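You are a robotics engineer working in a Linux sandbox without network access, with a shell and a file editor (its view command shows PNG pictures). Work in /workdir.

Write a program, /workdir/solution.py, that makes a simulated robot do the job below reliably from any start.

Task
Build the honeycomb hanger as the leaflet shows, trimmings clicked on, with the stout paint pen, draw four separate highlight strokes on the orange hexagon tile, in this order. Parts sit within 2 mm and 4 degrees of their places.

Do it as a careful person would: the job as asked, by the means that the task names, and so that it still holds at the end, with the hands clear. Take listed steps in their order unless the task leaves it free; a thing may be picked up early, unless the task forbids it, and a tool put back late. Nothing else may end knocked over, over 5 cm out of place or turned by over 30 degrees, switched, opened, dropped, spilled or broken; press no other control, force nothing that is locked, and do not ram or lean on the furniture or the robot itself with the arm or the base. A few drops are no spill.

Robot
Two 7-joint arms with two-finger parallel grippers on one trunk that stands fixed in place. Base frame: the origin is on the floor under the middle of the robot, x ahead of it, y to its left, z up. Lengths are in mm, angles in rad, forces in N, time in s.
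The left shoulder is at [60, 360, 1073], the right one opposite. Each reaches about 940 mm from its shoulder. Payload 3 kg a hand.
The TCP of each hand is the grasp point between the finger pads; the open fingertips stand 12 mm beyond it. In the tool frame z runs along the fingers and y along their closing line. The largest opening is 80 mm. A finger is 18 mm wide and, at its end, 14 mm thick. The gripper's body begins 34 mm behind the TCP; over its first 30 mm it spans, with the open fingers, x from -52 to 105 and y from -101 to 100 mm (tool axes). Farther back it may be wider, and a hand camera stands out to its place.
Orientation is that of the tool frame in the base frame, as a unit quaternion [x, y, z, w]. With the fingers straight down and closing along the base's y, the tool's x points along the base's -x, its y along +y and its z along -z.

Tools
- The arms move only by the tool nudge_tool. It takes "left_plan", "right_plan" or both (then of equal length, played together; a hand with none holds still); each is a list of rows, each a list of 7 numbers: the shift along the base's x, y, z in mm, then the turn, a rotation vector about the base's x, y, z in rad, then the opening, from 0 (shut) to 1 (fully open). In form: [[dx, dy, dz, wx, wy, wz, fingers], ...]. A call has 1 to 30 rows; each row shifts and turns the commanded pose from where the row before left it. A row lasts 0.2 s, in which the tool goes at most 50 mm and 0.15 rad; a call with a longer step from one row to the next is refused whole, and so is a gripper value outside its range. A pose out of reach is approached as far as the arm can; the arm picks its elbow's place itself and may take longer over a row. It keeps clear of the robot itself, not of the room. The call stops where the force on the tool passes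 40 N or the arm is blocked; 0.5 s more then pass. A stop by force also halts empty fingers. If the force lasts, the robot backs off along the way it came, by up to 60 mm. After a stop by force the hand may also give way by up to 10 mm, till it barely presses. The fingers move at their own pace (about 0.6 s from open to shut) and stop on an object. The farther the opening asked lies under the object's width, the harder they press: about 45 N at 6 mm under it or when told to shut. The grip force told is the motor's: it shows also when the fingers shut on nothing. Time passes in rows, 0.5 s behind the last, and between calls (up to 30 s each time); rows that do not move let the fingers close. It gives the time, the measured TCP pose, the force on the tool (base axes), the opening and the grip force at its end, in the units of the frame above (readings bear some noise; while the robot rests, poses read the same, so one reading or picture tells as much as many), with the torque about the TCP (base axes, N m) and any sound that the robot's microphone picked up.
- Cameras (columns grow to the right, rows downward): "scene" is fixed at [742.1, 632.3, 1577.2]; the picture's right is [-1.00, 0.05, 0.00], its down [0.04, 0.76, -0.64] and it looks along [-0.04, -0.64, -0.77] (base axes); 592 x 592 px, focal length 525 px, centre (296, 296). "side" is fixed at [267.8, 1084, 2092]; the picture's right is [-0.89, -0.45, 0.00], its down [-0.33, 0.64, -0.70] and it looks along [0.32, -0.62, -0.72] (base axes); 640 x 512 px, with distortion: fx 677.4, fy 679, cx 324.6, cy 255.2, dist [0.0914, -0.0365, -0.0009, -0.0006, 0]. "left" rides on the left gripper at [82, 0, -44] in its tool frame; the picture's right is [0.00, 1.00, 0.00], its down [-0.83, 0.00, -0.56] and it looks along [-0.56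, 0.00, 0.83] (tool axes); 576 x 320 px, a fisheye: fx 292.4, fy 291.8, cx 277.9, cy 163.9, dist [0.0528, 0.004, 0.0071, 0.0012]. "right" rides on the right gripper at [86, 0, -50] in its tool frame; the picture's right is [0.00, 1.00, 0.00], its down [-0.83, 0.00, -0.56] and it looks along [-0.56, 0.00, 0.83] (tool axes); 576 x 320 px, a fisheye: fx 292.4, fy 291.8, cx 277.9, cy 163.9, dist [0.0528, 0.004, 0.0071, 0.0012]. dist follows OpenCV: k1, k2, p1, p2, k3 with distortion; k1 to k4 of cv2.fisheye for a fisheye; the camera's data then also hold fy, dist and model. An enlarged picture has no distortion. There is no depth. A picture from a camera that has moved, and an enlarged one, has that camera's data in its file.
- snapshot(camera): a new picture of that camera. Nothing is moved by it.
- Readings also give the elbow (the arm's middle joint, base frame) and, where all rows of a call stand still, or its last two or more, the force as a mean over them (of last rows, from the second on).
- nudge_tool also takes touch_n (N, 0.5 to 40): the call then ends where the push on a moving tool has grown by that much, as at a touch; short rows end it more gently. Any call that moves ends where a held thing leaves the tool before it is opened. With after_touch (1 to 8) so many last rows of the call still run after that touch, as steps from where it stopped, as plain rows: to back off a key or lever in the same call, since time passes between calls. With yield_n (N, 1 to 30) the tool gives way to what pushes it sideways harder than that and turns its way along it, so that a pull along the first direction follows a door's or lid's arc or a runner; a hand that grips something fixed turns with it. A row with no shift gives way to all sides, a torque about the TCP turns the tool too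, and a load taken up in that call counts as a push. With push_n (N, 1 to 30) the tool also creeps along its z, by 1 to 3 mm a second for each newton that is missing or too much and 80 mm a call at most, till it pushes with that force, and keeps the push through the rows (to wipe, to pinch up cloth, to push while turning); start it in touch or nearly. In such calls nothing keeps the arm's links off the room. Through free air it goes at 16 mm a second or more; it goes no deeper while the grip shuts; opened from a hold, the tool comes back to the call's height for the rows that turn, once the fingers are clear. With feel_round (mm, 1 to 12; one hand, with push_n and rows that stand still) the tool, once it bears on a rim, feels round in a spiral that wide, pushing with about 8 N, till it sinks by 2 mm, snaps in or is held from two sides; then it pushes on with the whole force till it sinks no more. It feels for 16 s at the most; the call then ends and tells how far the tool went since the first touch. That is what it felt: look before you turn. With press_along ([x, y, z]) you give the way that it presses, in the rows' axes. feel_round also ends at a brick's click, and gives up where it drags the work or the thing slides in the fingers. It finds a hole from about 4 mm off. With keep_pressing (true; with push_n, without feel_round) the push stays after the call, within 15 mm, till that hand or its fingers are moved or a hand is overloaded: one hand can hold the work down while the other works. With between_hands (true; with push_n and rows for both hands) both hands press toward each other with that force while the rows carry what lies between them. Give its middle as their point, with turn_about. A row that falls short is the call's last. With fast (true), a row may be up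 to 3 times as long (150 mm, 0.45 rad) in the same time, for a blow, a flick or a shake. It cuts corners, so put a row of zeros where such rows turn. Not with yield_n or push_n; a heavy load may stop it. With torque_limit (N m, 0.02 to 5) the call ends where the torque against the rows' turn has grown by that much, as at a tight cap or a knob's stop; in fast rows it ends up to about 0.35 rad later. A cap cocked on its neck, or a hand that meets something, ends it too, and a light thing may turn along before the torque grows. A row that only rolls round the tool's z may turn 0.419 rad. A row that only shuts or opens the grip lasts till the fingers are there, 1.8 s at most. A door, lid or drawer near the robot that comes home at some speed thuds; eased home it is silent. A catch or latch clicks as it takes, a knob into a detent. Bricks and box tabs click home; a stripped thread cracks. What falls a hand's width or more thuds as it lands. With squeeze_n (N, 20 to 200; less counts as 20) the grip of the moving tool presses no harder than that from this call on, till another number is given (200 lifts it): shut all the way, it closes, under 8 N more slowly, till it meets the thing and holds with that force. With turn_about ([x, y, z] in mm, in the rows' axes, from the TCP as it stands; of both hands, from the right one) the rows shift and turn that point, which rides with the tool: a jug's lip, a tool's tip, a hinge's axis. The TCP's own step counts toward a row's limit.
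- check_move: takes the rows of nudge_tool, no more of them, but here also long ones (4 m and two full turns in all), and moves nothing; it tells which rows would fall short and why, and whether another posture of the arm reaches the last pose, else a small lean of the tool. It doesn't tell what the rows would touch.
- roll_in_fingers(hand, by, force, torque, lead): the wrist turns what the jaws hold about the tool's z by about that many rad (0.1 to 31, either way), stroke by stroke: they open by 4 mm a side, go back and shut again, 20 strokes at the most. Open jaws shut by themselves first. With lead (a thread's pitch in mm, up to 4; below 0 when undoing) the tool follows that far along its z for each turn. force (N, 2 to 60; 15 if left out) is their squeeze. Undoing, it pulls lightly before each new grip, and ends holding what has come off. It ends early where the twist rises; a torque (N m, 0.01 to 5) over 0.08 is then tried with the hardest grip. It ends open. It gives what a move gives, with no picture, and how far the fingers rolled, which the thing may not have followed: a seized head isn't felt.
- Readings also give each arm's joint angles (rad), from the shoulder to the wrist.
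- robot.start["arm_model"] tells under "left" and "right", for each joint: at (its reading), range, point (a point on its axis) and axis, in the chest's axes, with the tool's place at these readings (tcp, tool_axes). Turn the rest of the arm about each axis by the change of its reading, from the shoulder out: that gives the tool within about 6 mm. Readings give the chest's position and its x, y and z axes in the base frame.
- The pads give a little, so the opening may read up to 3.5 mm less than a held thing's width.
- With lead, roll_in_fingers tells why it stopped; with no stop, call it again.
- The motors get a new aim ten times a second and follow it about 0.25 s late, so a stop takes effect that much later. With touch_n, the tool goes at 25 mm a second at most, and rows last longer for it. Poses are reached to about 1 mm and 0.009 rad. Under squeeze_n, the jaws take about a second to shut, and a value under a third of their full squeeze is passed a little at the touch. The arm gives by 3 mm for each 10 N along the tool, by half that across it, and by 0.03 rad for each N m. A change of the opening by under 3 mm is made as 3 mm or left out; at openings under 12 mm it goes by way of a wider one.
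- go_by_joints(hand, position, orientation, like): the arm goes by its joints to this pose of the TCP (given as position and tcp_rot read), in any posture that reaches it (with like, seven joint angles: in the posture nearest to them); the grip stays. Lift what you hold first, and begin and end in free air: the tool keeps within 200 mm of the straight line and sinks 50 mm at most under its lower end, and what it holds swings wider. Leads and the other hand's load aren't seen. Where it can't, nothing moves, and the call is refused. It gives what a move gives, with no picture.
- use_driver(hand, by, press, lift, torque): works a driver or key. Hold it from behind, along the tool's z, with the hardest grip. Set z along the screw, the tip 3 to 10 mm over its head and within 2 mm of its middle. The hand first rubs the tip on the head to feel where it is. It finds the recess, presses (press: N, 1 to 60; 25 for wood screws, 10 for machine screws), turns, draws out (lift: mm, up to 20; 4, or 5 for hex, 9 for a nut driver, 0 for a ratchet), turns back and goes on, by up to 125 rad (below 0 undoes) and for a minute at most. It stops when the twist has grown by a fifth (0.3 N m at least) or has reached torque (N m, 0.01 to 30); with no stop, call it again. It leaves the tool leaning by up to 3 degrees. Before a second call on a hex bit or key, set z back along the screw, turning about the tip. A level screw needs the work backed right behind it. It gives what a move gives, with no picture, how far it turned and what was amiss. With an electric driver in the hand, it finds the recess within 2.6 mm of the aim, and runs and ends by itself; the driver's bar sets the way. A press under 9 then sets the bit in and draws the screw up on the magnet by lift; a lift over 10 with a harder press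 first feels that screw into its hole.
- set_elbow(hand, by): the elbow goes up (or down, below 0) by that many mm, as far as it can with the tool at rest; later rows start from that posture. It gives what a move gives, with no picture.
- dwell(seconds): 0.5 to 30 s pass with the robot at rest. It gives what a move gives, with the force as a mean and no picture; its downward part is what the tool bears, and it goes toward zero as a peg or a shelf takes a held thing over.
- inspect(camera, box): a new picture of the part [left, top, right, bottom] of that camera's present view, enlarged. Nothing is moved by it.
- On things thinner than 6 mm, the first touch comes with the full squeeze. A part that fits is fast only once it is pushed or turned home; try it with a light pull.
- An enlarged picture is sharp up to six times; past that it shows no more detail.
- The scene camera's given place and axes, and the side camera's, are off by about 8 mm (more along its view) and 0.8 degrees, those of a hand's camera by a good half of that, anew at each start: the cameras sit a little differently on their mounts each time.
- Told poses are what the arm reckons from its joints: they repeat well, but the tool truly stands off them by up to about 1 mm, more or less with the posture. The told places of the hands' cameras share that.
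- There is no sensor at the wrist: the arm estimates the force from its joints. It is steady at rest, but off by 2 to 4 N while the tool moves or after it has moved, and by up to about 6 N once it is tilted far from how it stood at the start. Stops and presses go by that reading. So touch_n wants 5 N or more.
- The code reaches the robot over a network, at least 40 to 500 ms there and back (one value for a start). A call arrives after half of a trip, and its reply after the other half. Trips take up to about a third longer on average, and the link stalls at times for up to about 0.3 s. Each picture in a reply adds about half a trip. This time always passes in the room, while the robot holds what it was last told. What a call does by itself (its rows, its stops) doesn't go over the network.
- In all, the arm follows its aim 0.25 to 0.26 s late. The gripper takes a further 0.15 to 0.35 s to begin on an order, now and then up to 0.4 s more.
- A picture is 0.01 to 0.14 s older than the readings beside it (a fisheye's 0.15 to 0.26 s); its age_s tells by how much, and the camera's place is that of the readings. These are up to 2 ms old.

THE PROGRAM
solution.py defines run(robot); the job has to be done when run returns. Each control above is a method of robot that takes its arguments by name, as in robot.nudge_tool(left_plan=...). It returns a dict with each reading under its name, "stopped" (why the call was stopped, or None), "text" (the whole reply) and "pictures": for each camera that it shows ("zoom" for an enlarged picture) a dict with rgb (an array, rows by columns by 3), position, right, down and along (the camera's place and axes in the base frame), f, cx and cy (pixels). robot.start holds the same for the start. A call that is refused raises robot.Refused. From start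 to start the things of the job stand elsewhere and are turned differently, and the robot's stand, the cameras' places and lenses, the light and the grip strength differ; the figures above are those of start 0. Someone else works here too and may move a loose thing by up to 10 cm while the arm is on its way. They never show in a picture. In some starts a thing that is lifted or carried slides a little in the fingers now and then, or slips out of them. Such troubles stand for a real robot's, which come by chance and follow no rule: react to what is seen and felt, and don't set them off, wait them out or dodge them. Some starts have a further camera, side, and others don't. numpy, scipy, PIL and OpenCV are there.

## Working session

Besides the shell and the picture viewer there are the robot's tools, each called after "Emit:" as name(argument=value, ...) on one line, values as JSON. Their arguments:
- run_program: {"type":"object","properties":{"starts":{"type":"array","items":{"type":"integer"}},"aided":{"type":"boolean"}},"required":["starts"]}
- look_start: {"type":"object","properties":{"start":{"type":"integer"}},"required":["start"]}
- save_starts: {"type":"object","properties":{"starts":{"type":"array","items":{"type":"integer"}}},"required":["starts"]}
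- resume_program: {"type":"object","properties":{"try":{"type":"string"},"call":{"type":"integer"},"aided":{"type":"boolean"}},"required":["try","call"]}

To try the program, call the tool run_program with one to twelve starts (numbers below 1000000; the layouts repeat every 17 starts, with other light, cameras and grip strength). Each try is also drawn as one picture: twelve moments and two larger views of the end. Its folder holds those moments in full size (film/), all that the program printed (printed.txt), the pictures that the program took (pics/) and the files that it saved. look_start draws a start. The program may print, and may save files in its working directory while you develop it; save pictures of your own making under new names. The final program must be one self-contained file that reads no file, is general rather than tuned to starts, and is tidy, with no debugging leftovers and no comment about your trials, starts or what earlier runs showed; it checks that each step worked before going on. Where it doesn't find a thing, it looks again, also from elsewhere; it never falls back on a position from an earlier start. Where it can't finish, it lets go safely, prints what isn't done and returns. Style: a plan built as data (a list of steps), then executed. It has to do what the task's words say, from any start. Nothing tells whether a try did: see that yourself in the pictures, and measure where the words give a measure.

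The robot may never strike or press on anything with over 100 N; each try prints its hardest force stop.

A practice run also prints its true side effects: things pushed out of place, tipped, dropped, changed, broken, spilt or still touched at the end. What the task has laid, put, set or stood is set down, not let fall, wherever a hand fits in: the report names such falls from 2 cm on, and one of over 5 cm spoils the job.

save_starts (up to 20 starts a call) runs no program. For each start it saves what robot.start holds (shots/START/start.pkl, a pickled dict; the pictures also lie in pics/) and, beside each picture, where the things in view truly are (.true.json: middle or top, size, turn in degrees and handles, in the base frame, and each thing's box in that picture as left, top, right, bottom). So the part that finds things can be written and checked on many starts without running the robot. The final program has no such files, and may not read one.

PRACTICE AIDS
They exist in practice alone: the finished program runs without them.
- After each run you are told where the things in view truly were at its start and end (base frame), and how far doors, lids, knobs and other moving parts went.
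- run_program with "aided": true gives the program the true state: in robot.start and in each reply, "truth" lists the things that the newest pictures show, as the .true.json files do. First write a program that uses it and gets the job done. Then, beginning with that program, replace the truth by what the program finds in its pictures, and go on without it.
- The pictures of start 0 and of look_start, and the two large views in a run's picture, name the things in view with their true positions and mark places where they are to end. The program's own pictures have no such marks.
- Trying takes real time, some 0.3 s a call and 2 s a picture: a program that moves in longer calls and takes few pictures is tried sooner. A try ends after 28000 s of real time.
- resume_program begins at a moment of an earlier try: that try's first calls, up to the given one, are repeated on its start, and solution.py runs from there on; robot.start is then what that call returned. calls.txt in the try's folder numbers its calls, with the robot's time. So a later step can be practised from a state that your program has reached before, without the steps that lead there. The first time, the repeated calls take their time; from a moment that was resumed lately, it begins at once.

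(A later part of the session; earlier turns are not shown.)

```bash
cd /workdir && cat dev/p4_hand.py dev/p6_scout.py
```

```text
# --------------------------------------------------------------------------- the hands

FINGERS_DOWN = np.diag([-1.0, 1, -1, 1])
MOST_ROWS = 30


def tool_pose(stance):
    """A stance is (x, y, z, heading, tilt): the hand's camera faces along the heading, the fingers
    close across it, and a positive tilt points them that way."""
    return pose(*stance[:4]) @ twist([0, 0, 0, 0, -stance[4], 0]) @ FINGERS_DOWN


def stance_of(T):
    heading = np.arctan2(-T[0, 1], T[1, 1])
    return np.r_[T[:3, 3], heading, np.arctan2(T[:2, 2] @ unit(heading), -T[2, 2])]


def raised(stance, by):
    return stance + [0, 0, by, 0, 0]


def at_height(stance, z):
    return np.r_[stance[:2], z, stance[3:]]


def between(stances, step, turn):
    """The way through these stances in steps of that length and turn at the most."""
    for start, goal in zip(stances, stances[1:]):
        count = int(max(norm(goal[:3] - start[:3]) / step, norm(goal[3:] - start[3:]) / turn)) + 1
        yield from start + np.outer(np.arange(1, count + 1) / count, goal - start)


def finger_shape(gap):
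    """What the hand hides from its own camera."""
    pad = box([-9.5, 9.5], [gap / 2 - 1, gap / 2 + 14], [-10, 12])
    root = np.vstack([box([-10, 10], [gap / 2 + 3, gap / 2 + 16], [-8]),
                      box([-12, 12], [gap / 2, gap / 2 + 28], [-36])])
    body = box([-32, 32], [-101, 101], [-34, -100])
    return Shape(hiders=[part * [1, side, 1] for part in (pad, root) for side in (1, -1)] + [body])


def pad_edges(gap):
    """The edges of the dark finger pads that the hand's camera sees."""
    edges = np.array([[(7.1, 2, 10.8), (7.1, 9, 10.8)], [(8.6, 9.5, 9.8), (8.8, 9.5, -4.5)],
                      [(9, 8.1, -6), (-7, 8.1, -6)], [(-8.2, 7, -5.9), (-8.2, 2, -5.9)]]) + [0, gap / 2, 0]
    return np.vstack([edges, edges * [1, -1, 1]])


@functools.lru_cache
def hand_balls(gap):
    """Balls (x, y, z, radius) that fill the hand with some room to spare, in the tool's axes."""
    finger = np.vstack([box([-9, 0, 9], [0, 7, 14], [FINGERTIP]), box([-9, 9], [17], [-6]),
                        box([-12, 12], [28], [-33])]) + [0, gap / 2, 0]
    underside = np.vstack([box([-22, 0, 22], np.linspace(-91, 91, 10), [-47]), box([-42], [-20, 0, 20], [-47]),
                           box([45, 70, 95], [-14, 14], [-47])])
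    sized = [(finger, 0), (finger * [1, -1, 1], 0), (underside, 16), (box([0], [-66, 66], [-80]), 42),
             (box([0, 80], [0], [-85]), 42), (box([0], [0], [-130, -180, -230]), 62)]
    return np.vstack([np.c_[points, np.full(len(points), radius)] for points, radius in sized])


def camera_pose(picture):
    T = np.eye(4)
    T[:3, :3] = Rotation.from_matrix(np.c_[picture["right"], picture["down"], picture["along"]]).as_matrix()
    T[:3, 3] = picture["position"]
    return T


class Hand:
    """One arm with its gripper and camera.  It keeps track of the pose that it was last told."""

    def __init__(self, robot, side):
        self.robot, self.side = robot, side
        self.sign = 1 if side == "left" else -1
        start = robot.start
        first_joint = start["arm_model"][side]["point"][0]
        self.shoulder = np.add(start["chest position"], first_joint @ np.array(start["chest axes"]))
        self.clicks = 0
        self.read(start)
        self.aim = self.tool
        self.stance = self.wound(stance_of(self.tool))
        self.opening = min(1.0, self.gap / FULL_GAP + 0.01)
        self.lens = start["pictures"][side]
        self.mount = inv(self.tool) @ camera_pose(self.lens)
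        self.correction, self.calibrated = np.eye(4), False
        self.settled = True

    def read(self, reply):
        self.tool = np.eye(4)
        self.tool[:3, :3] = Rotation.from_quat(reply[self.side + "_tcp_rot"]).as_matrix()
        self.tool[:3, 3] = reply[self.side + "_position"]
        self.gap = reply[self.side + "_finger_gap"]
        self.force = np.array(reply[self.side + "_force"])
        self.stopped = reply["stopped"]
        self.clicks += any(sound in str(reply.get("heard")) for sound in ("snap", "click"))

    # ----- reach

    def bearing(self, point):
        return np.arctan2(point[1] - self.shoulder[1], point[0] - self.shoulder[0])

    def wrist_turn(self, stance):
        """How far the last joint stands from the middle of its range."""
        return wrap(stance[3] - self.bearing(stance) + self.sign * 45 * DEG)

    def wound(self, stance):
        """The same stance, its heading counted the way the wrist can turn."""
        return np.r_[stance[:3], self.bearing(stance) - self.sign * 45 * DEG + self.wrist_turn(stance), stance[4]]

    def wrist(self, stance):
        """Where the forearm ends."""
        axis = np.r_[np.sin(stance[4]) * unit(stance[3]), -np.cos(stance[4])]
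        knuckle = stance[:3] - 207 * axis
        inward = np.cross(axis, np.cross(self.shoulder - knuckle, axis))
        return knuckle + 88 * inward / norm(inward)

    def strain(self, stance):
        """How near a stance comes to the straight arm or to the end of the wrist's turn, which are at 1."""
        return max((norm(self.wrist(stance) - self.shoulder) - 519) / 200, abs(self.wrist_turn(stance)) / (158 * DEG))

    def balls(self, stance, gap):
        """The hand and the forearm as (x, y, lowest z, radius)."""
        balls, wrist = hand_balls(gap), self.wrist(stance)
        forearm = wrist + np.outer(np.linspace(0, 0.35, 6), self.shoulder - wrist)
        balls = np.vstack([np.c_[apply(tool_pose(stance), balls[:, :3]), balls[:, 3]], np.c_[forearm, np.full(6, 65)]])
        balls[:, 2] -= balls[:, 3]
        return balls

    # ----- moving

    def play(self, rows, **how):
        self.read(self.robot.nudge_tool(**{self.side + "_plan": rows}, **how))

    def move(self, *stances, gap=None, step=40.0, rest=0, **how):
        """Goes through the stances.  Tells whether it got to the last one without a stop."""
        way = [self.stance, *map(self.wound, stances)]
        if gap is not None:
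            self.opening = float(np.clip(gap / FULL_GAP, 0, 1))
        poses = [self.aim] + [tool_pose(stance) for stance in between(way, step, 0.13)]
        rows = [[*(T[:3, 3] - last[:3, 3]), *Rotation.from_matrix((T @ inv(last))[:3, :3]).as_rotvec(), self.opening]
                for last, T in zip(poses, poses[1:] + rest * poses[-1:])]
        for k in range(0, len(rows), MOST_ROWS):
            self.play(np.array(rows[k:k + MOST_ROWS]).tolist(), **how)
            if self.stopped:
                break
        self.settled = rest >= 3 and not self.stopped
        self.stance, self.aim = way[-1], poses[-1]
        miss = inv(self.aim) @ self.tool
        on_course = norm(miss[:3, 3]) < 3 and np.trace(miss) > 4 - 0.025 ** 2
        if self.stopped or "touch_n" not in how and (rest or not on_course):
            self.aim, self.stance = self.tool, self.wound(stance_of(self.tool))
        return on_course and not self.stopped

    def rest(self, rows=3, **how):
        self.play(rows * [[0, 0, 0, 0, 0, 0, self.opening]], **how)
        self.settled = True

    def settle_grip(self):
        """Waits till the fingers have stopped moving."""
        for _ in range(6):
            before = self.gap
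            self.rest()
            if abs(self.gap - before) < 0.25:
                break

    def grip(self, gap, **how):
        self.opening = float(np.clip(gap / FULL_GAP, 0, 1))
        self.rest(5, **how)

    # ----- looking

    def camera(self):
        return self.tool @ self.mount @ self.correction

    def fisheye_pixels(self, points):
        q = apply(inv(self.camera()), points)
        angle = np.arctan2(norm(q[:, :2]), q[:, 2])
        bent = angle * (1 + sum(k * angle ** (2 * n + 2) for n, k in enumerate(self.lens["dist"])))
        centre = [self.lens["cx"], self.lens["cy"]]
        return centre + self.lens["f"] * q[:, :2] * (bent / (norm(q[:, :2]) + 1e-9))[:, None]

    def look(self, points=None):
        """A picture that just holds these points, or a wide one."""
        if not self.settled:
            self.rest()
        size = np.array(self.lens["rgb"].shape[1::-1])
        middle, half = size / 2, np.array([200.0, 160.0])
        if points is not None:
            at = self.fisheye_pixels(np.asarray(points))
            middle = np.clip((at.min(0) + at.max(0)) / 2, 20, size - 20)
            half = np.clip(np.max(at.max(0) - at.min(0)) / 2, 40, 200) * np.ones(2)
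            half[1] = min(half[1], middle[1], size[1] - middle[1])
        corners = np.r_[np.maximum(middle - half, 0), np.minimum(middle + half, size)]
        picture = self.robot.inspect(camera=self.side, box=[int(c) for c in corners])["pictures"]["zoom"]
        return View(picture, self.tool, self.camera(), [(finger_shape(self.gap), self.tool)])


# --------------------------------------------------------------------------- getting about and finding things

TABLE_GUESS = 740.0
HOVER, TRAVEL, OVERVIEW = 65.0, 175.0, 350.0    # heights above a grip, and two above the table
CONVINCING = 0.6                                # the share of a thing's edges that a sighting needs
# Places (x, y, heading) from which the left hand views the table; the right hand's are mirrored.
LOOKOUTS = [(620, 150, 0), (620, 430, 0)]
MORE_LOOKOUTS = [(560, 290, 0), (700, 420, -50), (700, 60, 40), (720, 260, 0), (640, 60, -60), (640, 400, 50)]


class Scout:
    """Moves the empty hands about, and keeps the bench up to date with what their cameras see."""

    def __init__(self, robot):
        self.robot = robot
        self.hands = [Hand(robot, side) for side in ("left", "right")]
        self.bench = Bench(TABLE_GUESS)
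        self.planner = Planner(self.hands, self.bench)
        self.load = None
        self.lost = set()       # the things that have to be found again
        self.last_seen = {}     # where each of those was thought to be
        self.fallen = set()     # the things that may have tipped over
        self.table_tones = {}   # for each hand, the table's colour in its camera

    # ----- getting about

    def follow(self, hand, *stances, **how):
        """Goes through the stances; a miss in free air is made up for once."""
        if not hand.move(*stances, **how) and not hand.stopped:
            hand.move(stances[-1], **how)
        miss = hand.wound(stance_of(hand.tool)) - hand.wound(stances[-1])
        if hand.stopped or norm(miss[:3]) > 5 or norm(wrap(miss[3:])) > 2.5 * DEG:
            self.bench.shunned.append(hand.wound(stances[-1]))
            raise Trouble(f"the {hand.side} hand did not get there ({hand.stopped or 'out of reach'})")

    def way(self, hand, goal, gap):
        """Stances that lead an empty hand to the goal over the tops of all things."""
        top = self.bench.height + TRAVEL
        if self.bench.leaflet is None:
            return [at_height(hand.stance, max(top, hand.stance[2])), goal]
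        return self.planner.route(hand, hand.stance, goal, [top, top + 80], gap)

    def park(self, hand):
        spot = np.array([450, hand.sign * 400, self.bench.height + 310, 0, 0])
        if norm(hand.stance[:3] - spot[:3]) > 20:
            self.follow(hand, *self.way(hand, spot, hand.gap))

    def travel(self, hand, goal, gap):
        """Brings a hand to the goal, with the other one out of its way."""
        for other in self.hands:
            if other is not hand:
                self.park(other)
        way = self.way(hand, goal, max(gap, hand.gap))
        if norm(way[0][:3] - hand.stance[:3]) > 1:
            self.follow(hand, way[0])
        self.follow(hand, *way[1:], gap=None if self.load else gap, rest=3)

    # ----- seeing

    def calibrate(self, hand):
        """Finds how the camera truly sits on the hand from where it sees the open fingers."""
        view = hand.look(apply(hand.tool, box([-15, 15], [-65, 65], [-20, 20])))
        view.hiders = []
        pads = Shape(lines=apply(inv(hand.mount), pad_edges(hand.gap)), step=0.5)
        found = Sighting(view.camera)
        for shift, turn in ((14, 0.001), (3, 0.005)):
            found = locate(view, pads, [found.pose], np.repeat([8, turn], 3), (shift,) * 3)
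        if found.quality < CONVINCING:
            raise Trouble(f"the {hand.side} camera does not show the fingers")
        hand.correction = inv(found.pose) @ view.camera
        hand.calibrated = True

    def picture(self, hand, name, guess, shift, turn=0.0):
        """A picture that holds a thing within that shift and turn of a guess."""
        kind = KINDS[name]
        hull = apply(guess, kind.hull if turn < 0.6 else lathe([(kind.radius, 0), (kind.radius, kind.height)]))
        return hand.look(np.vstack([hull + step for step in box([-shift, shift], [-shift, shift], [0])]))

    def fit(self, hand, name, guess, shift, turn, doubt=(1.5, 0.012), view=None):
        """Looks for a thing within that shift and turn of a guess; doubt is that of its height and of its lean."""
        kind = KINDS[name]
        turn = min(turn, kind.period / 2)
        view = view or self.picture(hand, name, guess, shift, turn)
        near = {**self.bench.at, **({self.load.name: self.load.pose()} if self.load else {})}
        others = [(KINDS[other].shape, T) for other, T in near.items()
                  if other != name and norm(T[:2, 3] - guess[:2, 3]) < 220]
        doubts = np.array([shift, shift, doubt[0], doubt[1], doubt[1], 0.1 if kind.period else 0.001])
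        shape = self.load.shape() if self.load and self.load.name == name else kind.shape
        if name == "frame" and name not in self.bench.at:
            shape = frame_shape(frozenset(self.bench.mounted))
        return locate(view, shape, [guess], doubts, (shift, shift, doubt[0] * (doubt[0] > 2)), turn, others)

    def note(self, name, found, least=CONVINCING):
        """Takes a sighting as the thing's pose if it is good enough, and tells whether it is."""
        upright = lean_of(found.pose) < 5 * DEG
        if found.quality < least or not (upright or KINDS[name].tumbles):
            return False
        self.bench.put(name, levelled(found.pose) if upright and name != "pen" else found.pose)
        if name == "frame":
            self.bench.height = found.pose[2, 3]
        return True

    def ground(self, hand, name):
        """Slides a fallen thing along the line of sight onto the table, unless it may lie on others."""
        T, kind = self.bench.at[name], KINDS[name]
        sight_line = kind.middle(T) - hand.camera()[:3, 3]
        above = kind.lowest(T) - self.bench.height
        beneath = self.bench.footprint(name) * [1, 1, 0, 1] + [0, 0, self.bench.height, 0]
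        if above < 0 or not self.bench.in_the_way(beneath, {name}, 0):
            aside = above * sight_line[:2] / max(-sight_line[2], 0.8 * norm(sight_line[:2]))
            self.bench.put(name, pose(*aside, -above) @ T)

    def sight(self, hand, name, shift, turn, guess=None, view=None):
        """Notes where a thing is; tells whether it was seen near the guess."""
        guess = self.bench.at[name] if guess is None else guess
        doubt = (8, 0.15) if name in self.fallen else (1.5, 0.04 if name == "pen" else 0.012)
        seen = self.note(name, self.fit(hand, name, guess, shift, turn, doubt, view))
        if seen and name in self.fallen:
            self.ground(hand, name)
        return seen

    def sight_fallen(self, hand, name, point):
        """Looks for a thing in any attitude on the line of sight through a point."""
        kind, eye = KINDS[name], hand.camera()[:3, 3]
        middle = point + (eye - point) * (self.bench.height + 13 - point[2]) / (eye[2] - point[2])
        shift = 20 + kind.height / 8
        view = hand.look(middle + ring(max(kind.radius, kind.height / 2) + shift, 0))
        guesses = [pose(*middle) @ attitude @ pose(z=-kind.height / 2) for attitude in kind.tumbles]
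        doubt = np.array([15, 15, 15, 0.2, 0.2, 0.2 if kind.period else 0.001])
        others = [(KINDS[other].shape, T) for other, T in self.bench.at.items() if other in {"stand", "pen"} - {name}]
        best = Sighting(guesses[0])
        for choice in (guesses[:1], guesses):
            if best.quality < 0.82:
                found = locate(view, kind.shape, choice, doubt, (shift, shift, 0), kind.period / 2, others, tries=24)
                best = max(best, refine(view, kind.shape, found.pose, found.pose, doubt, others), key=BY_QUALITY)
        seen = tinted(view, self.table_tones[hand], name, best.pose) and self.note(name, best, 0.66)
        if seen:
            self.fallen.add(name)
            self.ground(hand, name)
        return seen

    def overlook(self, hand, lookout):
        """Charts the table from a lookout."""
        x, y, heading = lookout
        stance = np.array([x, hand.sign * y, self.bench.height + OVERVIEW, hand.sign * heading * DEG, 0])
        self.travel(hand, stance, FULL_GAP)
        if not hand.calibrated:
            self.calibrate(hand)
        chart = Chart(hand.look(), self.bench.height)
        self.table_tones[hand] = chart.table_tone
        return chart

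    def sight_stowed_pen(self, hand):
        """Looks for the pen in its stand."""
        seen = self.note("pen", self.fit(hand, "pen", self.bench.at["stand"] @ pose(z=PEN_FOOT), 8, 0, (1.5, 0.04)))
        if seen:
            self.fallen.discard("pen")
        return seen

    def sight_upright(self, hand, name, point):
        """Looks for a thing that stands near a point, turned any way, and with the stand for the pen in it."""
        shift = 12 + (0.45 if self.bench.mounted else 0.3) * KINDS[name].radius
        if not self.sight(hand, name, shift, np.pi, pose(*point)):
            return False
        pen_expected = name == "stand" and "pen" not in {*self.bench.at, *self.fallen} and not self.load
        if pen_expected and not self.sight_stowed_pen(hand):
            self.bench.forget(name)
        return name in self.bench.at

    def pick_out(self, hand, chart, names):
        """Notes those of the named things that the chart shows by themselves and a closer look bears out."""
        for name in [name for name in MARKS if name in names]:
            point, score = chart.spot(name, self.bench.covered())
            if score > 0.4 and chart.view.shows(point + ring(0.7 * KINDS[name].radius, 0)).all():
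                self.sight_upright(hand, name, point)

    def pick_out_stray(self, hand, chart, name, near):
        """Tries the places that show the colours of a thing which may have fallen or lie close to others."""
        if name == "pen" and "stand" in self.bench.at and self.sight_stowed_pen(hand):
            return
        sight = self.sight_fallen if KINDS[name].tumbles else self.sight_upright
        for point in chart.strays(name, self.bench.mounted if name == "frame" else (), self.bench.at, near):
            if sight(hand, name, point):
                return

    def survey(self):
        """Finds the table, the leaflet and all the things."""
        charts = []
        for hand, lookout in itertools.product(self.hands, LOOKOUTS):
            charts.append(self.overlook(hand, lookout))
            self.pick_out(hand, charts[-1], set(KINDS) - set(self.bench.at))
        self.bench.lay_out(charts)
        self.search(set(KINDS) - {"pen"} - set(self.bench.at))

    def search(self, names, skip=0):
        """Looks from one place after another, the nearest first but for so many, till the named things are found."""
        names = set(names)
        self.lost |= names
        self.last_seen.update({name: KINDS[name].middle(self.bench.at[name]) for name in names & set(self.bench.at)})
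        self.bench.forget(*(rider for name in names for rider in self.bench.group(name)))
        sides = [self.last_seen[name][1] for name in names & set(self.last_seen)]
        places = sorted(itertools.product([self.load.hand] if self.load else self.hands, LOOKOUTS + MORE_LOOKOUTS),
                        key=lambda place: 250 * (place[1] in MORE_LOOKOUTS)
                        + min((abs(y - place[0].sign * place[1][1]) for y in sides), default=0))
        for hand, lookout in places[skip:] + places[:skip]:
            if names <= set(self.bench.at):
                break
            chart = self.overlook(hand, lookout)
            self.pick_out(hand, chart, names - set(self.bench.at) - self.fallen)
            for name in sorted(names - set(self.bench.at)):
                self.pick_out_stray(hand, chart, name, self.last_seen.get(name, hand.tool[:3, 3]))
        self.lost -= names & set(self.bench.at)
        if names & self.lost:
            raise Trouble("not found: " + ", ".join(KINDS[name].title for name in sorted(names & self.lost)))
```

```bash
cd /workdir && ls runs/041_start3 && cat runs/041_start3/printed.txt | head -60 && sed -n 285,420p runs/041_start3/debug.txt | cut -c1-220
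```

```text
calls.txt
debug.txt
film
film.png
log.pkl
pics
printed.txt
solution.py
tape.pkl
@134 click the red bead on: the right hand did not get there (out of reach)
@242 the bow fell
@300 draw stroke 1: the right hand did not get there (stopped in row 3 (right hand): the force on the tool passed its limit at 40 N (the readings are from after the stop); the
@303 draw stroke 1: the pen does not sit right in the fingers
@367 draw stroke 1: the frame is not where it was
@444 put the pen stand back: the pen stand could not be put back
@444 put the pen stand back: the pen stand could not be put back
@444 put the pen stand back: the pen stand could not be put back
@444 put the pen stand back: the pen stand could not be put back
@444 put the pen stand back: the pen stand could not be put back
@444 put the pen stand back: the pen stand could not be put back
@444 put the pen stand back: the pen stand could not be put back
@445 not done: put the pen stand back
#279 L98 sight<sight_frame<seated r frame q0.85 n0 [701.1   5.8 741.6] yaw-97.3 lean0.2 d0.6 err(fwd,left,up) [ 0.44 -0.21  1.55] -0.3 0.2s
#280 L99 seated<mount<attempt r bow q0.93 n0 [744.4   0.7 762.8] yaw-97.7 lean0.1 d0.7 err(fwd,left,up) [0.34 0.21 1.76] 0.3 0.2s
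#281 t501 press_home<mount<attempt r 2r  -> [744.9   0.8 808.5] [82.1  0.1] gap 0.0 32 F [-1.9 -0.8 -1. ]  stops so far: 1, the hardest at 40 N
#282 t502 press_home<mount<attempt r 3r  -> [745.   -0.1 795.1] [82.1  0.1] gap 0.0 32 F [0.  0.4 0.3]  stops so far: 1, the hardest at 40 N
#283 t508 lower<press_home<mount r 30r {'touch_n': 32} -> [746.2  -0.2 789.4] [82.3  0.1] gap 0.0 32 F [-2.4  1.9  1.5] TOUCH heard: snap stops so far: 1, the hardest at 40 N
#284 t509 press_home<mount<attempt r 5r  -> [744.1   0.1 808.9] [82.1  0.1] gap 0.0 32 F [-0.1  0.5 -1.1]  stops so far: 1, the hardest at 40 N
#285 t511 press_home<mount<attempt r 2r  -> [743.3  -0.3 843.2] [81.7  0.2] gap 40.0 0 F [-0.3  2.  -1.6]  stops so far: 1, the hardest at 40 N
#286 L100 sight<sight_frame<seated r frame q0.81 n0 [702.4   7.1 741.4] yaw-97.1 lean0.5 d1.9 err(fwd,left,up) [ 0.79 -0.46  1.38] -0.1 0.2s
#287 L101 seated<mount<attempt r bow q0.93 n0 [746.    1.6 761.2] yaw-97.6 lean0.1 d0.2 err(fwd,left,up) [ 0.31 -0.33  1.23] 0.4 0.2s
#288 t512 travel<take<fetch_pen r 2r  -> [743.5  -0.5 915.9] [81.7  0.2] gap 40.0 0 F [-0.6  0.7 -0.4]  stops so far: 1, the hardest at 40 N
#289 t516 travel<take<fetch_pen r 12r  -> [ 821.2 -377.8  919.8] [47. -0.] gap 29.0 0 F [ 0.4  0.6 -0.7]  stops so far: 1, the hardest at 40 N
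#290 L102 sight<take<fetch_pen r pen q0.90 n0 [ 822.  -379.8  750.8] yaw-13.1 lean0.1 d2.6 err(fwd,left,up) [0.17 0.15 1.8 ] 0.0 0.1s
#291 t517 take<fetch_pen<draw r 1r  -> [ 822.3 -379.4  884.4] [46.9 -0. ] gap 29.0 0 F [-1.  -0.1  0.2]  stops so far: 1, the hardest at 40 N
#292 t519 take<fetch_pen<draw r 9r {'touch_n': 10} -> [ 822.7 -379.3  855.2] [46.9  0. ] gap 29.0 0 F [-0.5  0.7 -0.4]  stops so far: 1, the hardest at 40 N
#293 L103 sight<take<fetch_pen r pen q0.87 n0 [ 822.5 -379.6  750.5] yaw-13.1 lean0.1 d0.6 err(fwd,left,up) [ 0.64 -0.14  1.5 ] 0.0 0.1s
#294 t522 grip<take<fetch_pen r 5r  -> [ 822.7 -379.3  855.3] [46.9  0. ] gap 15.7 41 F [-0.4  0.6 -0.2]  stops so far: 1, the hardest at 40 N
#295 L104 measure_load<take_up<fetch_pen r pen q0.86 n0 [ 822.3 -379.4  750.5] yaw-13.1 lean0.2 d0.3 err(fwd,left,up) [0.64 0.12 1.49] 0.0 0.1s
#296 t524 fetch_pen<draw<attempt r 6r  -> [ 822.3 -379.7  905.6] [46.9 -0. ] gap 14.2 42 F [-1.5 -0.2 -1.3]  stops so far: 1, the hardest at 40 N
#297 t530 carry<fetch_pen<draw r 27r  -> [660.5  13.7 893.1] [-6.7 -0.1] gap 14.2 42 F [-1.9 -1.8  5.8]  stops so far: 1, the hardest at 40 N
#298 t531 carry<fetch_pen<draw r 2r  -> [661.5  12.3 893.2] [-7.5  0.2] gap 14.2 41 F [-2.3 -0.5 10.5]  stops so far: 1, the hardest at 40 N
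#299 t533 wrapped<draw<attempt r 10r  -> [720.5  24.9 882.2] [-7.   1.2] gap 14.2 42 F [ 8.6 -1.8 26.6]  stops so far: 1, the hardest at 40 N
#300 t534 wrapped<draw<attempt r 3r  -> [716.5  25.9 873.6] [-7.5  0. ] gap 14.7 42 F [-1.7  1.3 -0.6] the force on the tool passed its limit at 40 N (the readings stops so far: 2, the hardest at 40 N
draw stroke 1: the right hand did not get there (stopped in row 3 (right hand): the force on the tool passed its limit at 40 N (the readings are from after the stop); the commanded pose is now the measured one)
#301 t536 settle_grip<gone<clear_hands r 3r  -> [716.6  25.5 873.6] [-7.5  0.1] gap 14.6 42 F [-2.   1.7 -1.5]  stops so far: 2, the hardest at 40 N
#302 t542 carry<return_pen<set_down r 26r  -> [ 823.  -377.9  908. ] [46.7  0.2] gap 14.6 42 F [-1.1  0.6 -1. ]  stops so far: 2, the hardest at 40 N
#303 L105 measure_load<return_pen<set_down r pen q0.36 n0 [ 823.  -380.2  804. ] yaw-13.3 lean0.3 d2.5 err(fwd,left,up) [27.42 -1.6   2.99] 0.0 0.1s
#303 L105 measure_load<return_pen<set_down r pen q0.44 n0 [ 816.5 -387.6  808.9] yaw-13.3 lean3.5 d13.0 err(fwd,left,up) [17.54 -1.94  7.9 ] 0.0 0.1s
#303 L105 measure_load<return_pen<set_down r pen q0.46 n0 [ 815.7 -387.7  814.6] yaw-13.3 lean1.8 d16.7 err(fwd,left,up) [16.91 -1.45 13.61] 0.0 0.1s
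draw stroke 1: the pen does not sit right in the fingers
#304 t544 carry<set_down<clear_hands r 5r  -> [ 822.6 -379.1  915. ] [47.1  0.2] gap 14.6 42 F [-0.8 -0.7 -1.6]  stops so far: 2, the hardest at 40 N
#305 t550 lower<set_down<clear_hands r 30r {'touch_n': 8} -> [ 822.6 -379.5  846.3] [47.1  0.2] gap 14.6 41 F [ 0.  -0.3 -2.4]  stops so far: 2, the hardest at 40 N
#306 t552 grip<let_go<set_down r 5r  -> [ 822.6 -379.6  846.4] [46.7  0.2] gap 28.5 0 F [ 2.1  0.1 -2. ]  stops so far: 2, the hardest at 40 N
#307 t554 let_go<set_down<clear_hands r 6r  -> [ 822.  -379.8  911.3] [46.7  0.2] gap 28.5 0 F [0.7 2.  0.3]  stops so far: 2, the hardest at 40 N
#308 t555 clear_hands<attempt<run r 1r  -> [ 821.9 -380.1  916.1] [46.7  0.2] gap 28.5 0 F [-0.5  0.6 -0.8]  stops so far: 2, the hardest at 40 N
#309 t558 travel<overlook<search r 12r  -> [ 619.7 -149.3 1091.5] [ 0.3 -0. ] gap 79.8 0 F [0.9 1.2 0.4]  stops so far: 2, the hardest at 40 N
#311 L107 sight_stowed_pen<pick_out_stray<search r pen q0.01 n0 [ 815.  -382.7  749.8] yaw-13.1 lean0.2 d8.9 err(fwd,left,up) [ 6.12 11.29 11.77] 0.0 0.1s
#312 L108 FALLEN pick_out_stray<search<attempt r pen at [ 808. -408.  741.] mid [ 802.8 -388.7  757.4] yaw136 lean98 true ([809.0, -394.0, 748.0], -43.0, 90, [738.0, 757.0]) 5.3s
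   MOVE pen right heading39 Grip(heading=-1.5707963267948966, width=15.8, tips=np.float64(22.0), x=0.0, y=0.0, tilt=0.0, rough=False) lift48 -> [ 736.51 -437.48  749.28]
#313 t569 travel<take<shift r 14r  -> [ 776.6 -411.8  834.2] [38.3 -0. ] gap 29.3 0 F [ 0.7  2.4 -2.3]  stops so far: 2, the hardest at 40 N
#314 L109 sight<take<shift r pen q0.40 n0 [ 768.5 -428.7  751.9] yaw132.5 lean108.3 d19.3 err(fwd,left,up) [-53.29  -2.17  13.86] 0.0 0.2s
#315 L110 FALLEN find_again<take<shift r pen at [ 803. -389.  757.] mid [ 809.4 -394.   750.1] yaw136 lean89 true ([809.0, -394.0, 748.0], -43.0, 90, [738.0, 757.0]) 5.2s
   MOVE stand right heading-13 Grip(heading=0.0, width=60, tips=28, x=0.0, y=0.0, tilt=0.2617993877991494, rough=False) lift0 -> [ 780.47 -310.35  740.73]
#316 t576 travel<take<shift r 3r  -> [ 776.2 -412.1  916.2] [38.3 -0. ] gap 29.3 0 F [-0.1  0.7 -0.7]  stops so far: 2, the hardest at 40 N
#317 t579 travel<take<shift r 11r  -> [ 823.1 -377.9  847.4] [-12.9  15. ] gap 72.6 0 F [-1.1  0.7 -0.8]  stops so far: 2, the hardest at 40 N
#318 L111 sight<take<shift r stand q0.13 n0 [ 823.1 -385.3  741.3] yaw-23.1 lean0.2 d7.1 err(fwd,left,up) [ 252.14 -371.53    1.32] -10.1 0.2s
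#319 t580 travel<overlook<search r 2r  -> [ 822.2 -378.3  916. ] [-12.9  15. ] gap 72.6 0 F [ 0.   1.6 -1.9]  stops so far: 2, the hardest at 40 N
#320 t583 travel<overlook<search r 10r  -> [ 619.4 -430.1 1091.4] [-0.1 -0.2] gap 79.5 0 F [ 0.3 -0.7  1.1]  stops so far: 2, the hardest at 40 N
#322 t588 travel<overlook<search r 10r  -> [ 620.7 -149.9 1091.6] [0.3 0. ] gap 79.5 0 F [ 0.6  0.8 -1.5]  stops so far: 2, the hardest at 40 N
#324 L114 sight<sight_upright<pick_out r stand q0.99 n0 [661.1  31.6 741.8] yaw-13.2 lean0.2 d26.7 err(fwd,left,up) [ 1.07 -1.42  1.8 ] -0.2 0.4s
   MOVE pen right heading47 Grip(heading=-1.5707963267948966, width=15.8, tips=np.float64(32.0), x=0.0, y=0.0, tilt=0.0, rough=False) lift32 -> [ 786.12 -462.49  749.28]
#325 t596 travel<take<shift r 14r  -> [ 790.9 -412.9  821.3] [46.5  0.3] gap 29.0 0 F [ 0.2 -1.5  0. ]  stops so far: 2, the hardest at 40 N
#326 L115 sight<take<shift r pen q0.91 n0 [ 766.7 -438.3  748. ] yaw135.9 lean89.7 d1.5 err(fwd,left,up) [-61.24   0.18  10.03] 0.0 0.2s
#327 t597 take<shift<_logged_shift r 1r  -> [ 791.6 -412.2  786.5] [46.4 -0.2] gap 29.0 0 F [ 0.3 -0.2 -3.1]  stops so far: 2, the hardest at 40 N
#328 t599 take<shift<_logged_shift r 9r {'touch_n': 10} -> [ 791.7 -411.6  756.4] [46.5 -0.2] gap 29.0 0 F [-1.4 -0.1 -0.9]  stops so far: 2, the hardest at 40 N
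#329 L116 sight<take<shift r pen q0.94 n0 [ 766.2 -439.1  749.1] yaw136.0 lean90.0 d0.2 err(fwd,left,up) [-62.16   0.02  11.14] 0.0 0.1s
#330 t602 grip<take<shift r 5r  -> [ 791.8 -411.6  756.7] [46.5 -0.1] gap 14.1 41 F [-1.5 -0.2 -0.8]  stops so far: 2, the hardest at 40 N
#331 t604 shift<_logged_shift<make_way r 9r  -> [ 785.6 -425.7  788.7] [90.6 -0.2] gap 14.1 41 F [ 0.5  0.9 -0.9]  stops so far: 2, the hardest at 40 N
#332 t608 shift<_logged_shift<make_way r 13r {'touch_n': 8} -> [ 786.5 -425.4  756.6] [91.2 -0.2] gap 14.1 41 F [-1.3  0.4 -0.4] TOUCH stops so far: 2, the hardest at 40 N
#333 t609 grip<let_go<shift r 5r  -> [ 786.5 -425.4  756.6] [91.2 -0.2] gap 29.1 0 F [-1.4  0.3 -0.5]  stops so far: 2, the hardest at 40 N
#334 t611 let_go<shift<_logged_shift r 6r  -> [ 785.7 -425.5  821.6] [91.2 -0.2] gap 29.1 0 F [-0.6  1.1 -2.6]  stops so far: 2, the hardest at 40 N
#335 L117 FALLEN find_again<shift<_logged_shift r pen at [ 786. -401.  749.] mid [ 786.  -400.5  749.3] yaw-179 lean90 true ([785.0, -400.0, 748.0], 1.0, 90, [738.0, 757.0]) 6.8s
#336 t620 travel<take<pick_up_pen r 3r  -> [ 785.1 -425.6  916.1] [91.1 -0.2] gap 29.1 0 F [ 0.4  0.5 -2.1]  stops so far: 2, the hardest at 40 N
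#337 t622 travel<take<pick_up_pen r 10r  -> [ 785.8 -366.1  823.9] [ 90.7 -43.8] gap 29.1 0 F [0.4 4.  0. ]  stops so far: 2, the hardest at 40 N
#338 L118 sight<take<pick_up_pen r pen q0.81 n0 [ 786.9 -462.4  747.6] yaw-178.9 lean89.3 d1.7 err(fwd,left,up) [-62.39  -1.18   9.65] 0.0 0.1s
#339 t624 take<pick_up_pen<return_pen r 1r  -> [ 785.3 -364.9  790.3] [ 91.1 -44.4] gap 29.1 0 F [ 0.9  0.7 -0.5]  stops so far: 2, the hardest at 40 N
#340 t626 take<pick_up_pen<return_pen r 9r {'touch_n': 10} -> [ 785.  -365.1  759.9] [ 91.3 -44.4] gap 29.1 0 F [-0.7  1.4  0.4]  stops so far: 2, the hardest at 40 N
#341 L119 sight<take<pick_up_pen r pen q0.86 n0 [ 787.  -462.3  748.1] yaw-178.9 lean89.6 d0.9 err(fwd,left,up) [-62.38  -0.65  10.12] 0.0 0.1s
#342 t628 grip<take<pick_up_pen r 5r  -> [ 785.  -365.2  759.9] [ 91.3 -44.4] gap 14.1 41 F [-0.7  1.4  0.6]  stops so far: 2, the hardest at 40 N
#343 L120 measure_load<take_up<pick_up_pen r pen q0.90 n0 [ 787.  -462.4  748. ] yaw-178.9 lean89.5 d1.1 err(fwd,left,up) [-62.45  -0.59  10.04] 0.0 0.1s
#344 t635 carry<return_pen<draw r 29r  -> [654.1  22.6 900.8] [46.5 44.7] gap 14.1 41 F [ 0.  -2.  -2.9]  stops so far: 2, the hardest at 40 N
#345 L121 measure_load<return_pen<draw r pen q0.79 n0 [662.3  31.5 802.2] yaw136.8 lean0.5 d2.2 err(fwd,left,up) [0.57 0.07 1.18] 0.0 0.1s
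#346 L122 sight<return_pen<draw r stand q0.94 n0 [661.   31.6 741. ] yaw-13.3 lean0.1 d0.8 err(fwd,left,up) [-0.31 -1.67  1.01] -0.3 0.3s
#347 t637 approach<_approach<return_pen r 4r  -> [653.5  23.8 893.4] [46.5 44.2] gap 14.1 42 F [-2.2  0.8 -0.7]  stops so far: 2, the hardest at 40 N
#348 t638 approach<_approach<return_pen r 3r  -> [652.5  22.9 890.8] [46.5 44.3] gap 14.1 41 F [-0.9 -1.4 -1. ]  stops so far: 2, the hardest at 40 N
#349 t640 approach<_approach<return_pen r 4r  -> [653.7  23.4 887.7] [46.4 44.3] gap 14.1 41 F [-1.2 -1.7 -1.2]  stops so far: 2, the hardest at 40 N
   approach miss [ 0.41  0.05 -0.02] [-0.13  0.11] held [60.7   0.11 78.66]
#350 t645 lower<return_pen<draw r 24r {'touch_n': 8} -> [654.2  23.6 848.4] [46.9 44.6] gap 14.1 41 F [-1.6 -0.2 -2.1] TOUCH stops so far: 2, the hardest at 40 N
#351 t647 grip<let_go<return_pen r 5r  -> [654.3  23.6 848.4] [46.9 44.6] gap 29.0 0 F [-1.6 -0.2 -2.2]  stops so far: 2, the hardest at 40 N
#352 t649 let_go<return_pen<draw r 6r  -> [653.5  23.4 913.5] [46.8 44.6] gap 29.0 0 F [-1.8  0.  -2. ]  stops so far: 2, the hardest at 40 N
#353 L123 sight<return_pen<draw r pen q0.94 n0 [661.8  31.5 750. ] yaw137.2 lean0.2 d1.1 err(fwd,left,up) [-0.5  -0.2   1.01] 0.0 0.1s
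#354 t653 park<travel<take r 16r  -> [ 451.3 -399.4 1050.8] [-0.  -0.2] gap 29.0 0 F [-0.7 -1.4 -1.3]  stops so far: 2, the hardest at 40 N
#355 t656 travel<take<fetch_pen l 14r  -> [661.4  32.3 917.8] [-82.8   0.2] gap 28.8 0 F [ 0.4  1.  -0.8]  stops so far: 2, the hardest at 40 N
#356 L124 sight<take<fetch_pen l pen q0.92 n0 [661.7  32.6 750.1] yaw137.2 lean0.1 d1.1 err(fwd,left,up) [-0.65 -0.2   1.12] 0.0 0.2s
#357 t658 take<fetch_pen<draw l 1r  -> [661.4  32.  884.4] [-82.8   0.3] gap 28.8 0 F [-1.7  0.8 -0.1]  stops so far: 2, the hardest at 40 N
#358 t660 take<fetch_pen<draw l 9r {'touch_n': 10} -> [661.6  33.1 854. ] [-82.8   0.2] gap 28.8 0 F [ 0.1  0.5 -0.3]  stops so far: 2, the hardest at 40 N
#359 L125 sight<take<fetch_pen l pen q0.92 n0 [661.9  32.5 749.8] yaw137.2 lean0.1 d0.4 err(fwd,left,up) [-0.52 -0.01  0.84] 0.0 0.1s
#360 t662 grip<take<fetch_pen l 5r  -> [661.6  33.  854.1] [-82.8   0.2] gap 15.5 42 F [ 0.1  0.6 -0.4]  stops so far: 2, the hardest at 40 N
#361 L126 measure_load<take_up<fetch_pen l pen q0.90 n0 [661.6  32.4 749.7] yaw137.2 lean0.1 d0.4 err(fwd,left,up) [-0.34  0.62  0.67] 0.0 0.1s
#362 t664 fetch_pen<draw<attempt l 6r  -> [662.   32.4 904.8] [-82.8   0.2] gap 15.5 41 F [-0.8 -0.7 -1.1]  stops so far: 2, the hardest at 40 N
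#363 t669 carry<fetch_pen<draw l 15r  -> [660.8  12.1 890.6] [-7.5 -0. ] gap 15.5 41 F [-1.1  0.5  3.5]  stops so far: 2, the hardest at 40 N
#364 t670 view_tile<wrapped<draw l 4r  -> [675.3  10.7 890.7] [-7.3  0.3] gap 15.5 41 F [-2.1  0.2  3.9]  stops so far: 2, the hardest at 40 N
#365 L127 measure_load<view_tile<wrapped l pen q0.87 n0 [675.6  10.7 786.7] yaw-147.3 lean0.1 d0.7 err(fwd,left,up) [-0.5   0.59  0.74] 0.0 0.1s
#366 L128 sight<sight_frame<view_tile l frame q0.10 n0 [703.7  13.3 740.8] yaw-100.7 lean0.6 d6.4 err(fwd,left,up) [-49.11 -58.06   0.79] 9.3 0.2s
#367 L129 sight<sight_frame<view_tile l frame q0.33 n0 [711.   20.2 740.3] yaw-108.3 lean1.1 d15.7 err(fwd,left,up) [-42.78 -50.29   0.32] 1.7 0.5s
draw stroke 1: the frame is not where it was
#368 t675 carry<return_pen<set_down l 13r  -> [662.4  31.8 904.6] [-72.8   0.6] gap 15.4 41 F [ 0.3 -1.1  0.1]  stops so far: 2, the hardest at 40 N
#369 L130 measure_load<return_pen<set_down l pen q0.89 n0 [662.5  31.4 800.6] yaw147.2 lean0.1 d0.3 err(fwd,left,up) [-0.25  0.57  0.64] 0.0 0.1s
#370 L131 sight<return_pen<set_down l stand q1.00 n0 [661.7  32.2 740.5] yaw-13.4 lean0.0 d1.1 err(fwd,left,up) [0.92 0.4  0.47] -0.4 0.3s
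#371 t677 approach<_approach<return_pen l 4r  -> [660.5  32.7 898.3] [-72.8   0.6] gap 15.4 42 F [-0.1  0.1  1.1]  stops so far: 2, the hardest at 40 N
#372 t679 approach<_approach<return_pen l 4r  -> [661.4  32.3 895.6] [-72.8   0.6] gap 15.4 42 F [-0.4  0.7  1.2]  stops so far: 2, the hardest at 40 N
#373 t680 approach<_approach<return_pen l 4r  -> [662.5  33.1 892. ] [-72.8   0.6] gap 15.4 41 F [-1.2  0.  -0.3]  stops so far: 2, the hardest at 40 N
   approach miss [ 0.92  0.46 -0.43] [-0. -0.] held [  0.64  -0.04 103.96]
#374 t685 lower<return_pen<set_down l 24r {'touch_n': 8} -> [662.8  32.1 853.6] [-72.8   0.6] gap 15.4 42 F [-1.3  0.  -0.9] TOUCH stops so far: 2, the hardest at 40 N
#375 t687 grip<let_go<return_pen l 5r  -> [662.8  32.1 853.6] [-72.8   0.6] gap 28.5 0 F [-1.3  0.2 -1.1]  stops so far: 2, the hardest at 40 N
#376 t689 let_go<return_pen<set_down l 6r  -> [662.6  33.1 918.3] [-72.8   0.6] gap 28.5 0 F [-0.1 -0.9 -0.7]  stops so far: 2, the hardest at 40 N
#377 L132 sight<return_pen<set_down l pen q0.92 n0 [662.7  31.9 749.9] yaw147.2 lean0.2 d0.3 err(fwd,left,up) [-0.98  0.03  0.85] 0.0 0.1s
#378 t694 travel<overlook<search l 18r  -> [ 698.6   59.9 1091.5] [39.7 -0.3] gap 80.0 0 F [-0.2 -0.2 -0.5]  stops so far: 2, the hardest at 40 N
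#380 L134 sight<sight_upright<pick_out_stray l frame q0.68 n0 [760.6  63.7 740.9] yaw-109.8 lean0.6 d18.9 err(fwd,left,up) [-0.03 -1.21  0.9 ] 0.2 0.8s
#381 t700 travel<take<fetch_pen l 18r  -> [664.4  31.3 918.8] [-72.8  -0.1] gap 29.4 0 F [-0.6  0.4 -1. ]  stops so far: 2, the hardest at 40 N
#382 L135 sight<take<fetch_pen l pen q0.90 n0 [662.5  32.1 750. ] yaw147.2 lean0.3 d0.3 err(fwd,left,up) [-1.22 -0.16  0.99] 0.0 0.1s
#383 t701 take<fetch_pen<draw l 1r  -> [661.9  31.6 884.4] [-72.8   0. ] gap 29.4 0 F [-0.1 -0.9  0.4]  stops so far: 2, the hardest at 40 N
#384 t703 take<fetch_pen<draw l 9r {'touch_n': 10} -> [662.8  31.4 853.2] [-72.6  -0.1] gap 29.4 0 F [-1.1  0.4 -0.4]  stops so far: 2, the hardest at 40 N
#385 L136 sight<take<fetch_pen l pen q0.93 n0 [662.7  31.9 749.8] yaw147.2 lean0.1 d0.3 err(fwd,left,up) [-0.94 -0.06  0.82] 0.0 0.2s
#386 t706 grip<take<fetch_pen l 5r  -> [662.8  31.4 853.4] [-72.6  -0.1] gap 15.4 41 F [-1.1  0.3 -0.5]  stops so far: 2, the hardest at 40 N
#387 L137 measure_load<take_up<fetch_pen l pen q0.90 n0 [662.9  32.  749.6] yaw147.2 lean0.2 d0.3 err(fwd,left,up) [-0.99  0.2   0.62] 0.0 0.1s
#388 t708 fetch_pen<draw<attempt l 6r  -> [662.5  31.6 905. ] [-72.6  -0.1] gap 15.4 42 F [-1.  -1.6 -0.4]  stops so far: 2, the hardest at 40 N
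#389 t711 carry<fetch_pen<draw l 11r  -> [720.6  77.9 888.6] [-20.    0.2] gap 15.4 41 F [-0.5 -0.9 -1.2]  stops so far: 2, the hardest at 40 N
#390 t712 view_tile<wrapped<draw l 4r  -> [736.9  72.8 888.5] [-20.    0.2] gap 15.4 42 F [-0.2 -0.5 -1.8]  stops so far: 2, the hardest at 40 N
#391 L138 measure_load<view_tile<wrapped l pen q0.87 n0 [737.   73.1 784.7] yaw-160.2 lean0.2 d0.1 err(fwd,left,up) [-0.05  0.05  0.73] 0.0 0.1s
#392 L139 sight<sight_frame<view_tile l frame q0.96 n0 [760.4  64.3 740.9] yaw-110.1 lean0.0 d0.7 err(fwd,left,up) [ 0.62 -0.06  0.86] -0.1 0.2s
#393 L140 view_tile<wrapped<draw l orange q0.99 n0 [728.4  75.5 746.5] yaw-110.1 lean0.1 d0.6 err(fwd,left,up) [0.18 0.59 0.54] -0.1 0.2s
#394 t714 draw<attempt<run l 4r  -> [736.3  85.1 876.5] [-19.5   0.2] gap 15.4 41 F [-0.4  0.3 -0.5]  stops so far: 2, the hardest at 40 N
#395 t716 approach<_approach<draw l 3r  -> [736.2  84.9 873.1] [-19.5   0.2] gap 15.4 41 F [-0.4  0.3 -0.6]  stops so far: 2, the hardest at 40 N
#396 t717 approach<_approach<draw l 3r  -> [736.7  86.  870.6] [-20.    0.2] gap 15.4 42 F [-0.6  0.2  0.3]  stops so far: 2, the hardest at 40 N
#397 t718 approach<_approach<draw l 4r  -> [736.9  86.2 867.5] [-20.4  -0.1] gap 15.4 41 F [ 0.4 -1.  -0.7]  stops so far: 2, the hardest at 40 N
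   approach miss [0.27 0.41 0.19] [-0.36 -0.23] held [  0.4   -0.   103.77]
#398 t721 lower<draw<attempt l 17r {'touch_n': 5} -> [737.2  86.1 864.5] [-20.4  -0.2] gap 15.4 41 F [ 0.5 -0.9  0.4] TOUCH stops so far: 2, the hardest at 40 N
#399 t727 draw<attempt<run l 28r  -> [727.9  61.8 872.7] [-20.    0.3] gap 15.4 42 F [-0.2 -0.6 -0.6]  stops so far: 2, the hardest at 40 N
#400 t729 view_tile<wrapped<draw l 5r  -> [735.7  72.2 888.1] [-20.    0.3] gap 15.4 42 F [-0.9 -1.6 -0.6]  stops so far: 2, the hardest at 40 N
#401 L141 measure_load<view_tile<wrapped l pen q0.87 n0 [735.9  72.7 784.4] yaw-160.2 lean0.3 d0.5 err(fwd,left,up) [-0.37  0.58  0.36] 0.0 0.1s
#402 L142 sight<sight_frame<view_tile l frame q0.94 n0 [760.3  64.3 740.5] yaw-110.1 lean0.1 d0.4 err(fwd,left,up) [ 0.52 -0.16  0.47] -0.1 0.2s
#403 L143 view_tile<wrapped<draw l orange q0.99 n0 [728.1  75.4 746.3] yaw-110.1 lean0.1 d0.7 err(fwd,left,up) [-0.    0.4   0.31] -0.1 0.1s
#404 t731 draw<attempt<run l 4r  -> [728.4  87.8 875.8] [-19.5   0.3] gap 15.4 41 F [-1.  -1.3  0.1]  stops so far: 2, the hardest at 40 N
#405 t732 approach<_approach<draw l 3r  -> [728.5  87.7 873.5] [-19.5   0.3] gap 15.4 41 F [-0.7 -1.3  0.1]  stops so far: 2, the hardest at 40 N
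#406 t734 approach<_approach<draw l 4r  -> [728.7  88.1 869.9] [-20.    0.3] gap 15.4 42 F [-1.  -0.6  0.2]  stops so far: 2, the hardest at 40 N
#407 t735 approach<_approach<draw l 3r  -> [728.7  88.2 867. ] [-20.4  -0.1] gap 15.4 42 F [-1.  -1.3 -0.1]  stops so far: 2, the hardest at 40 N
```

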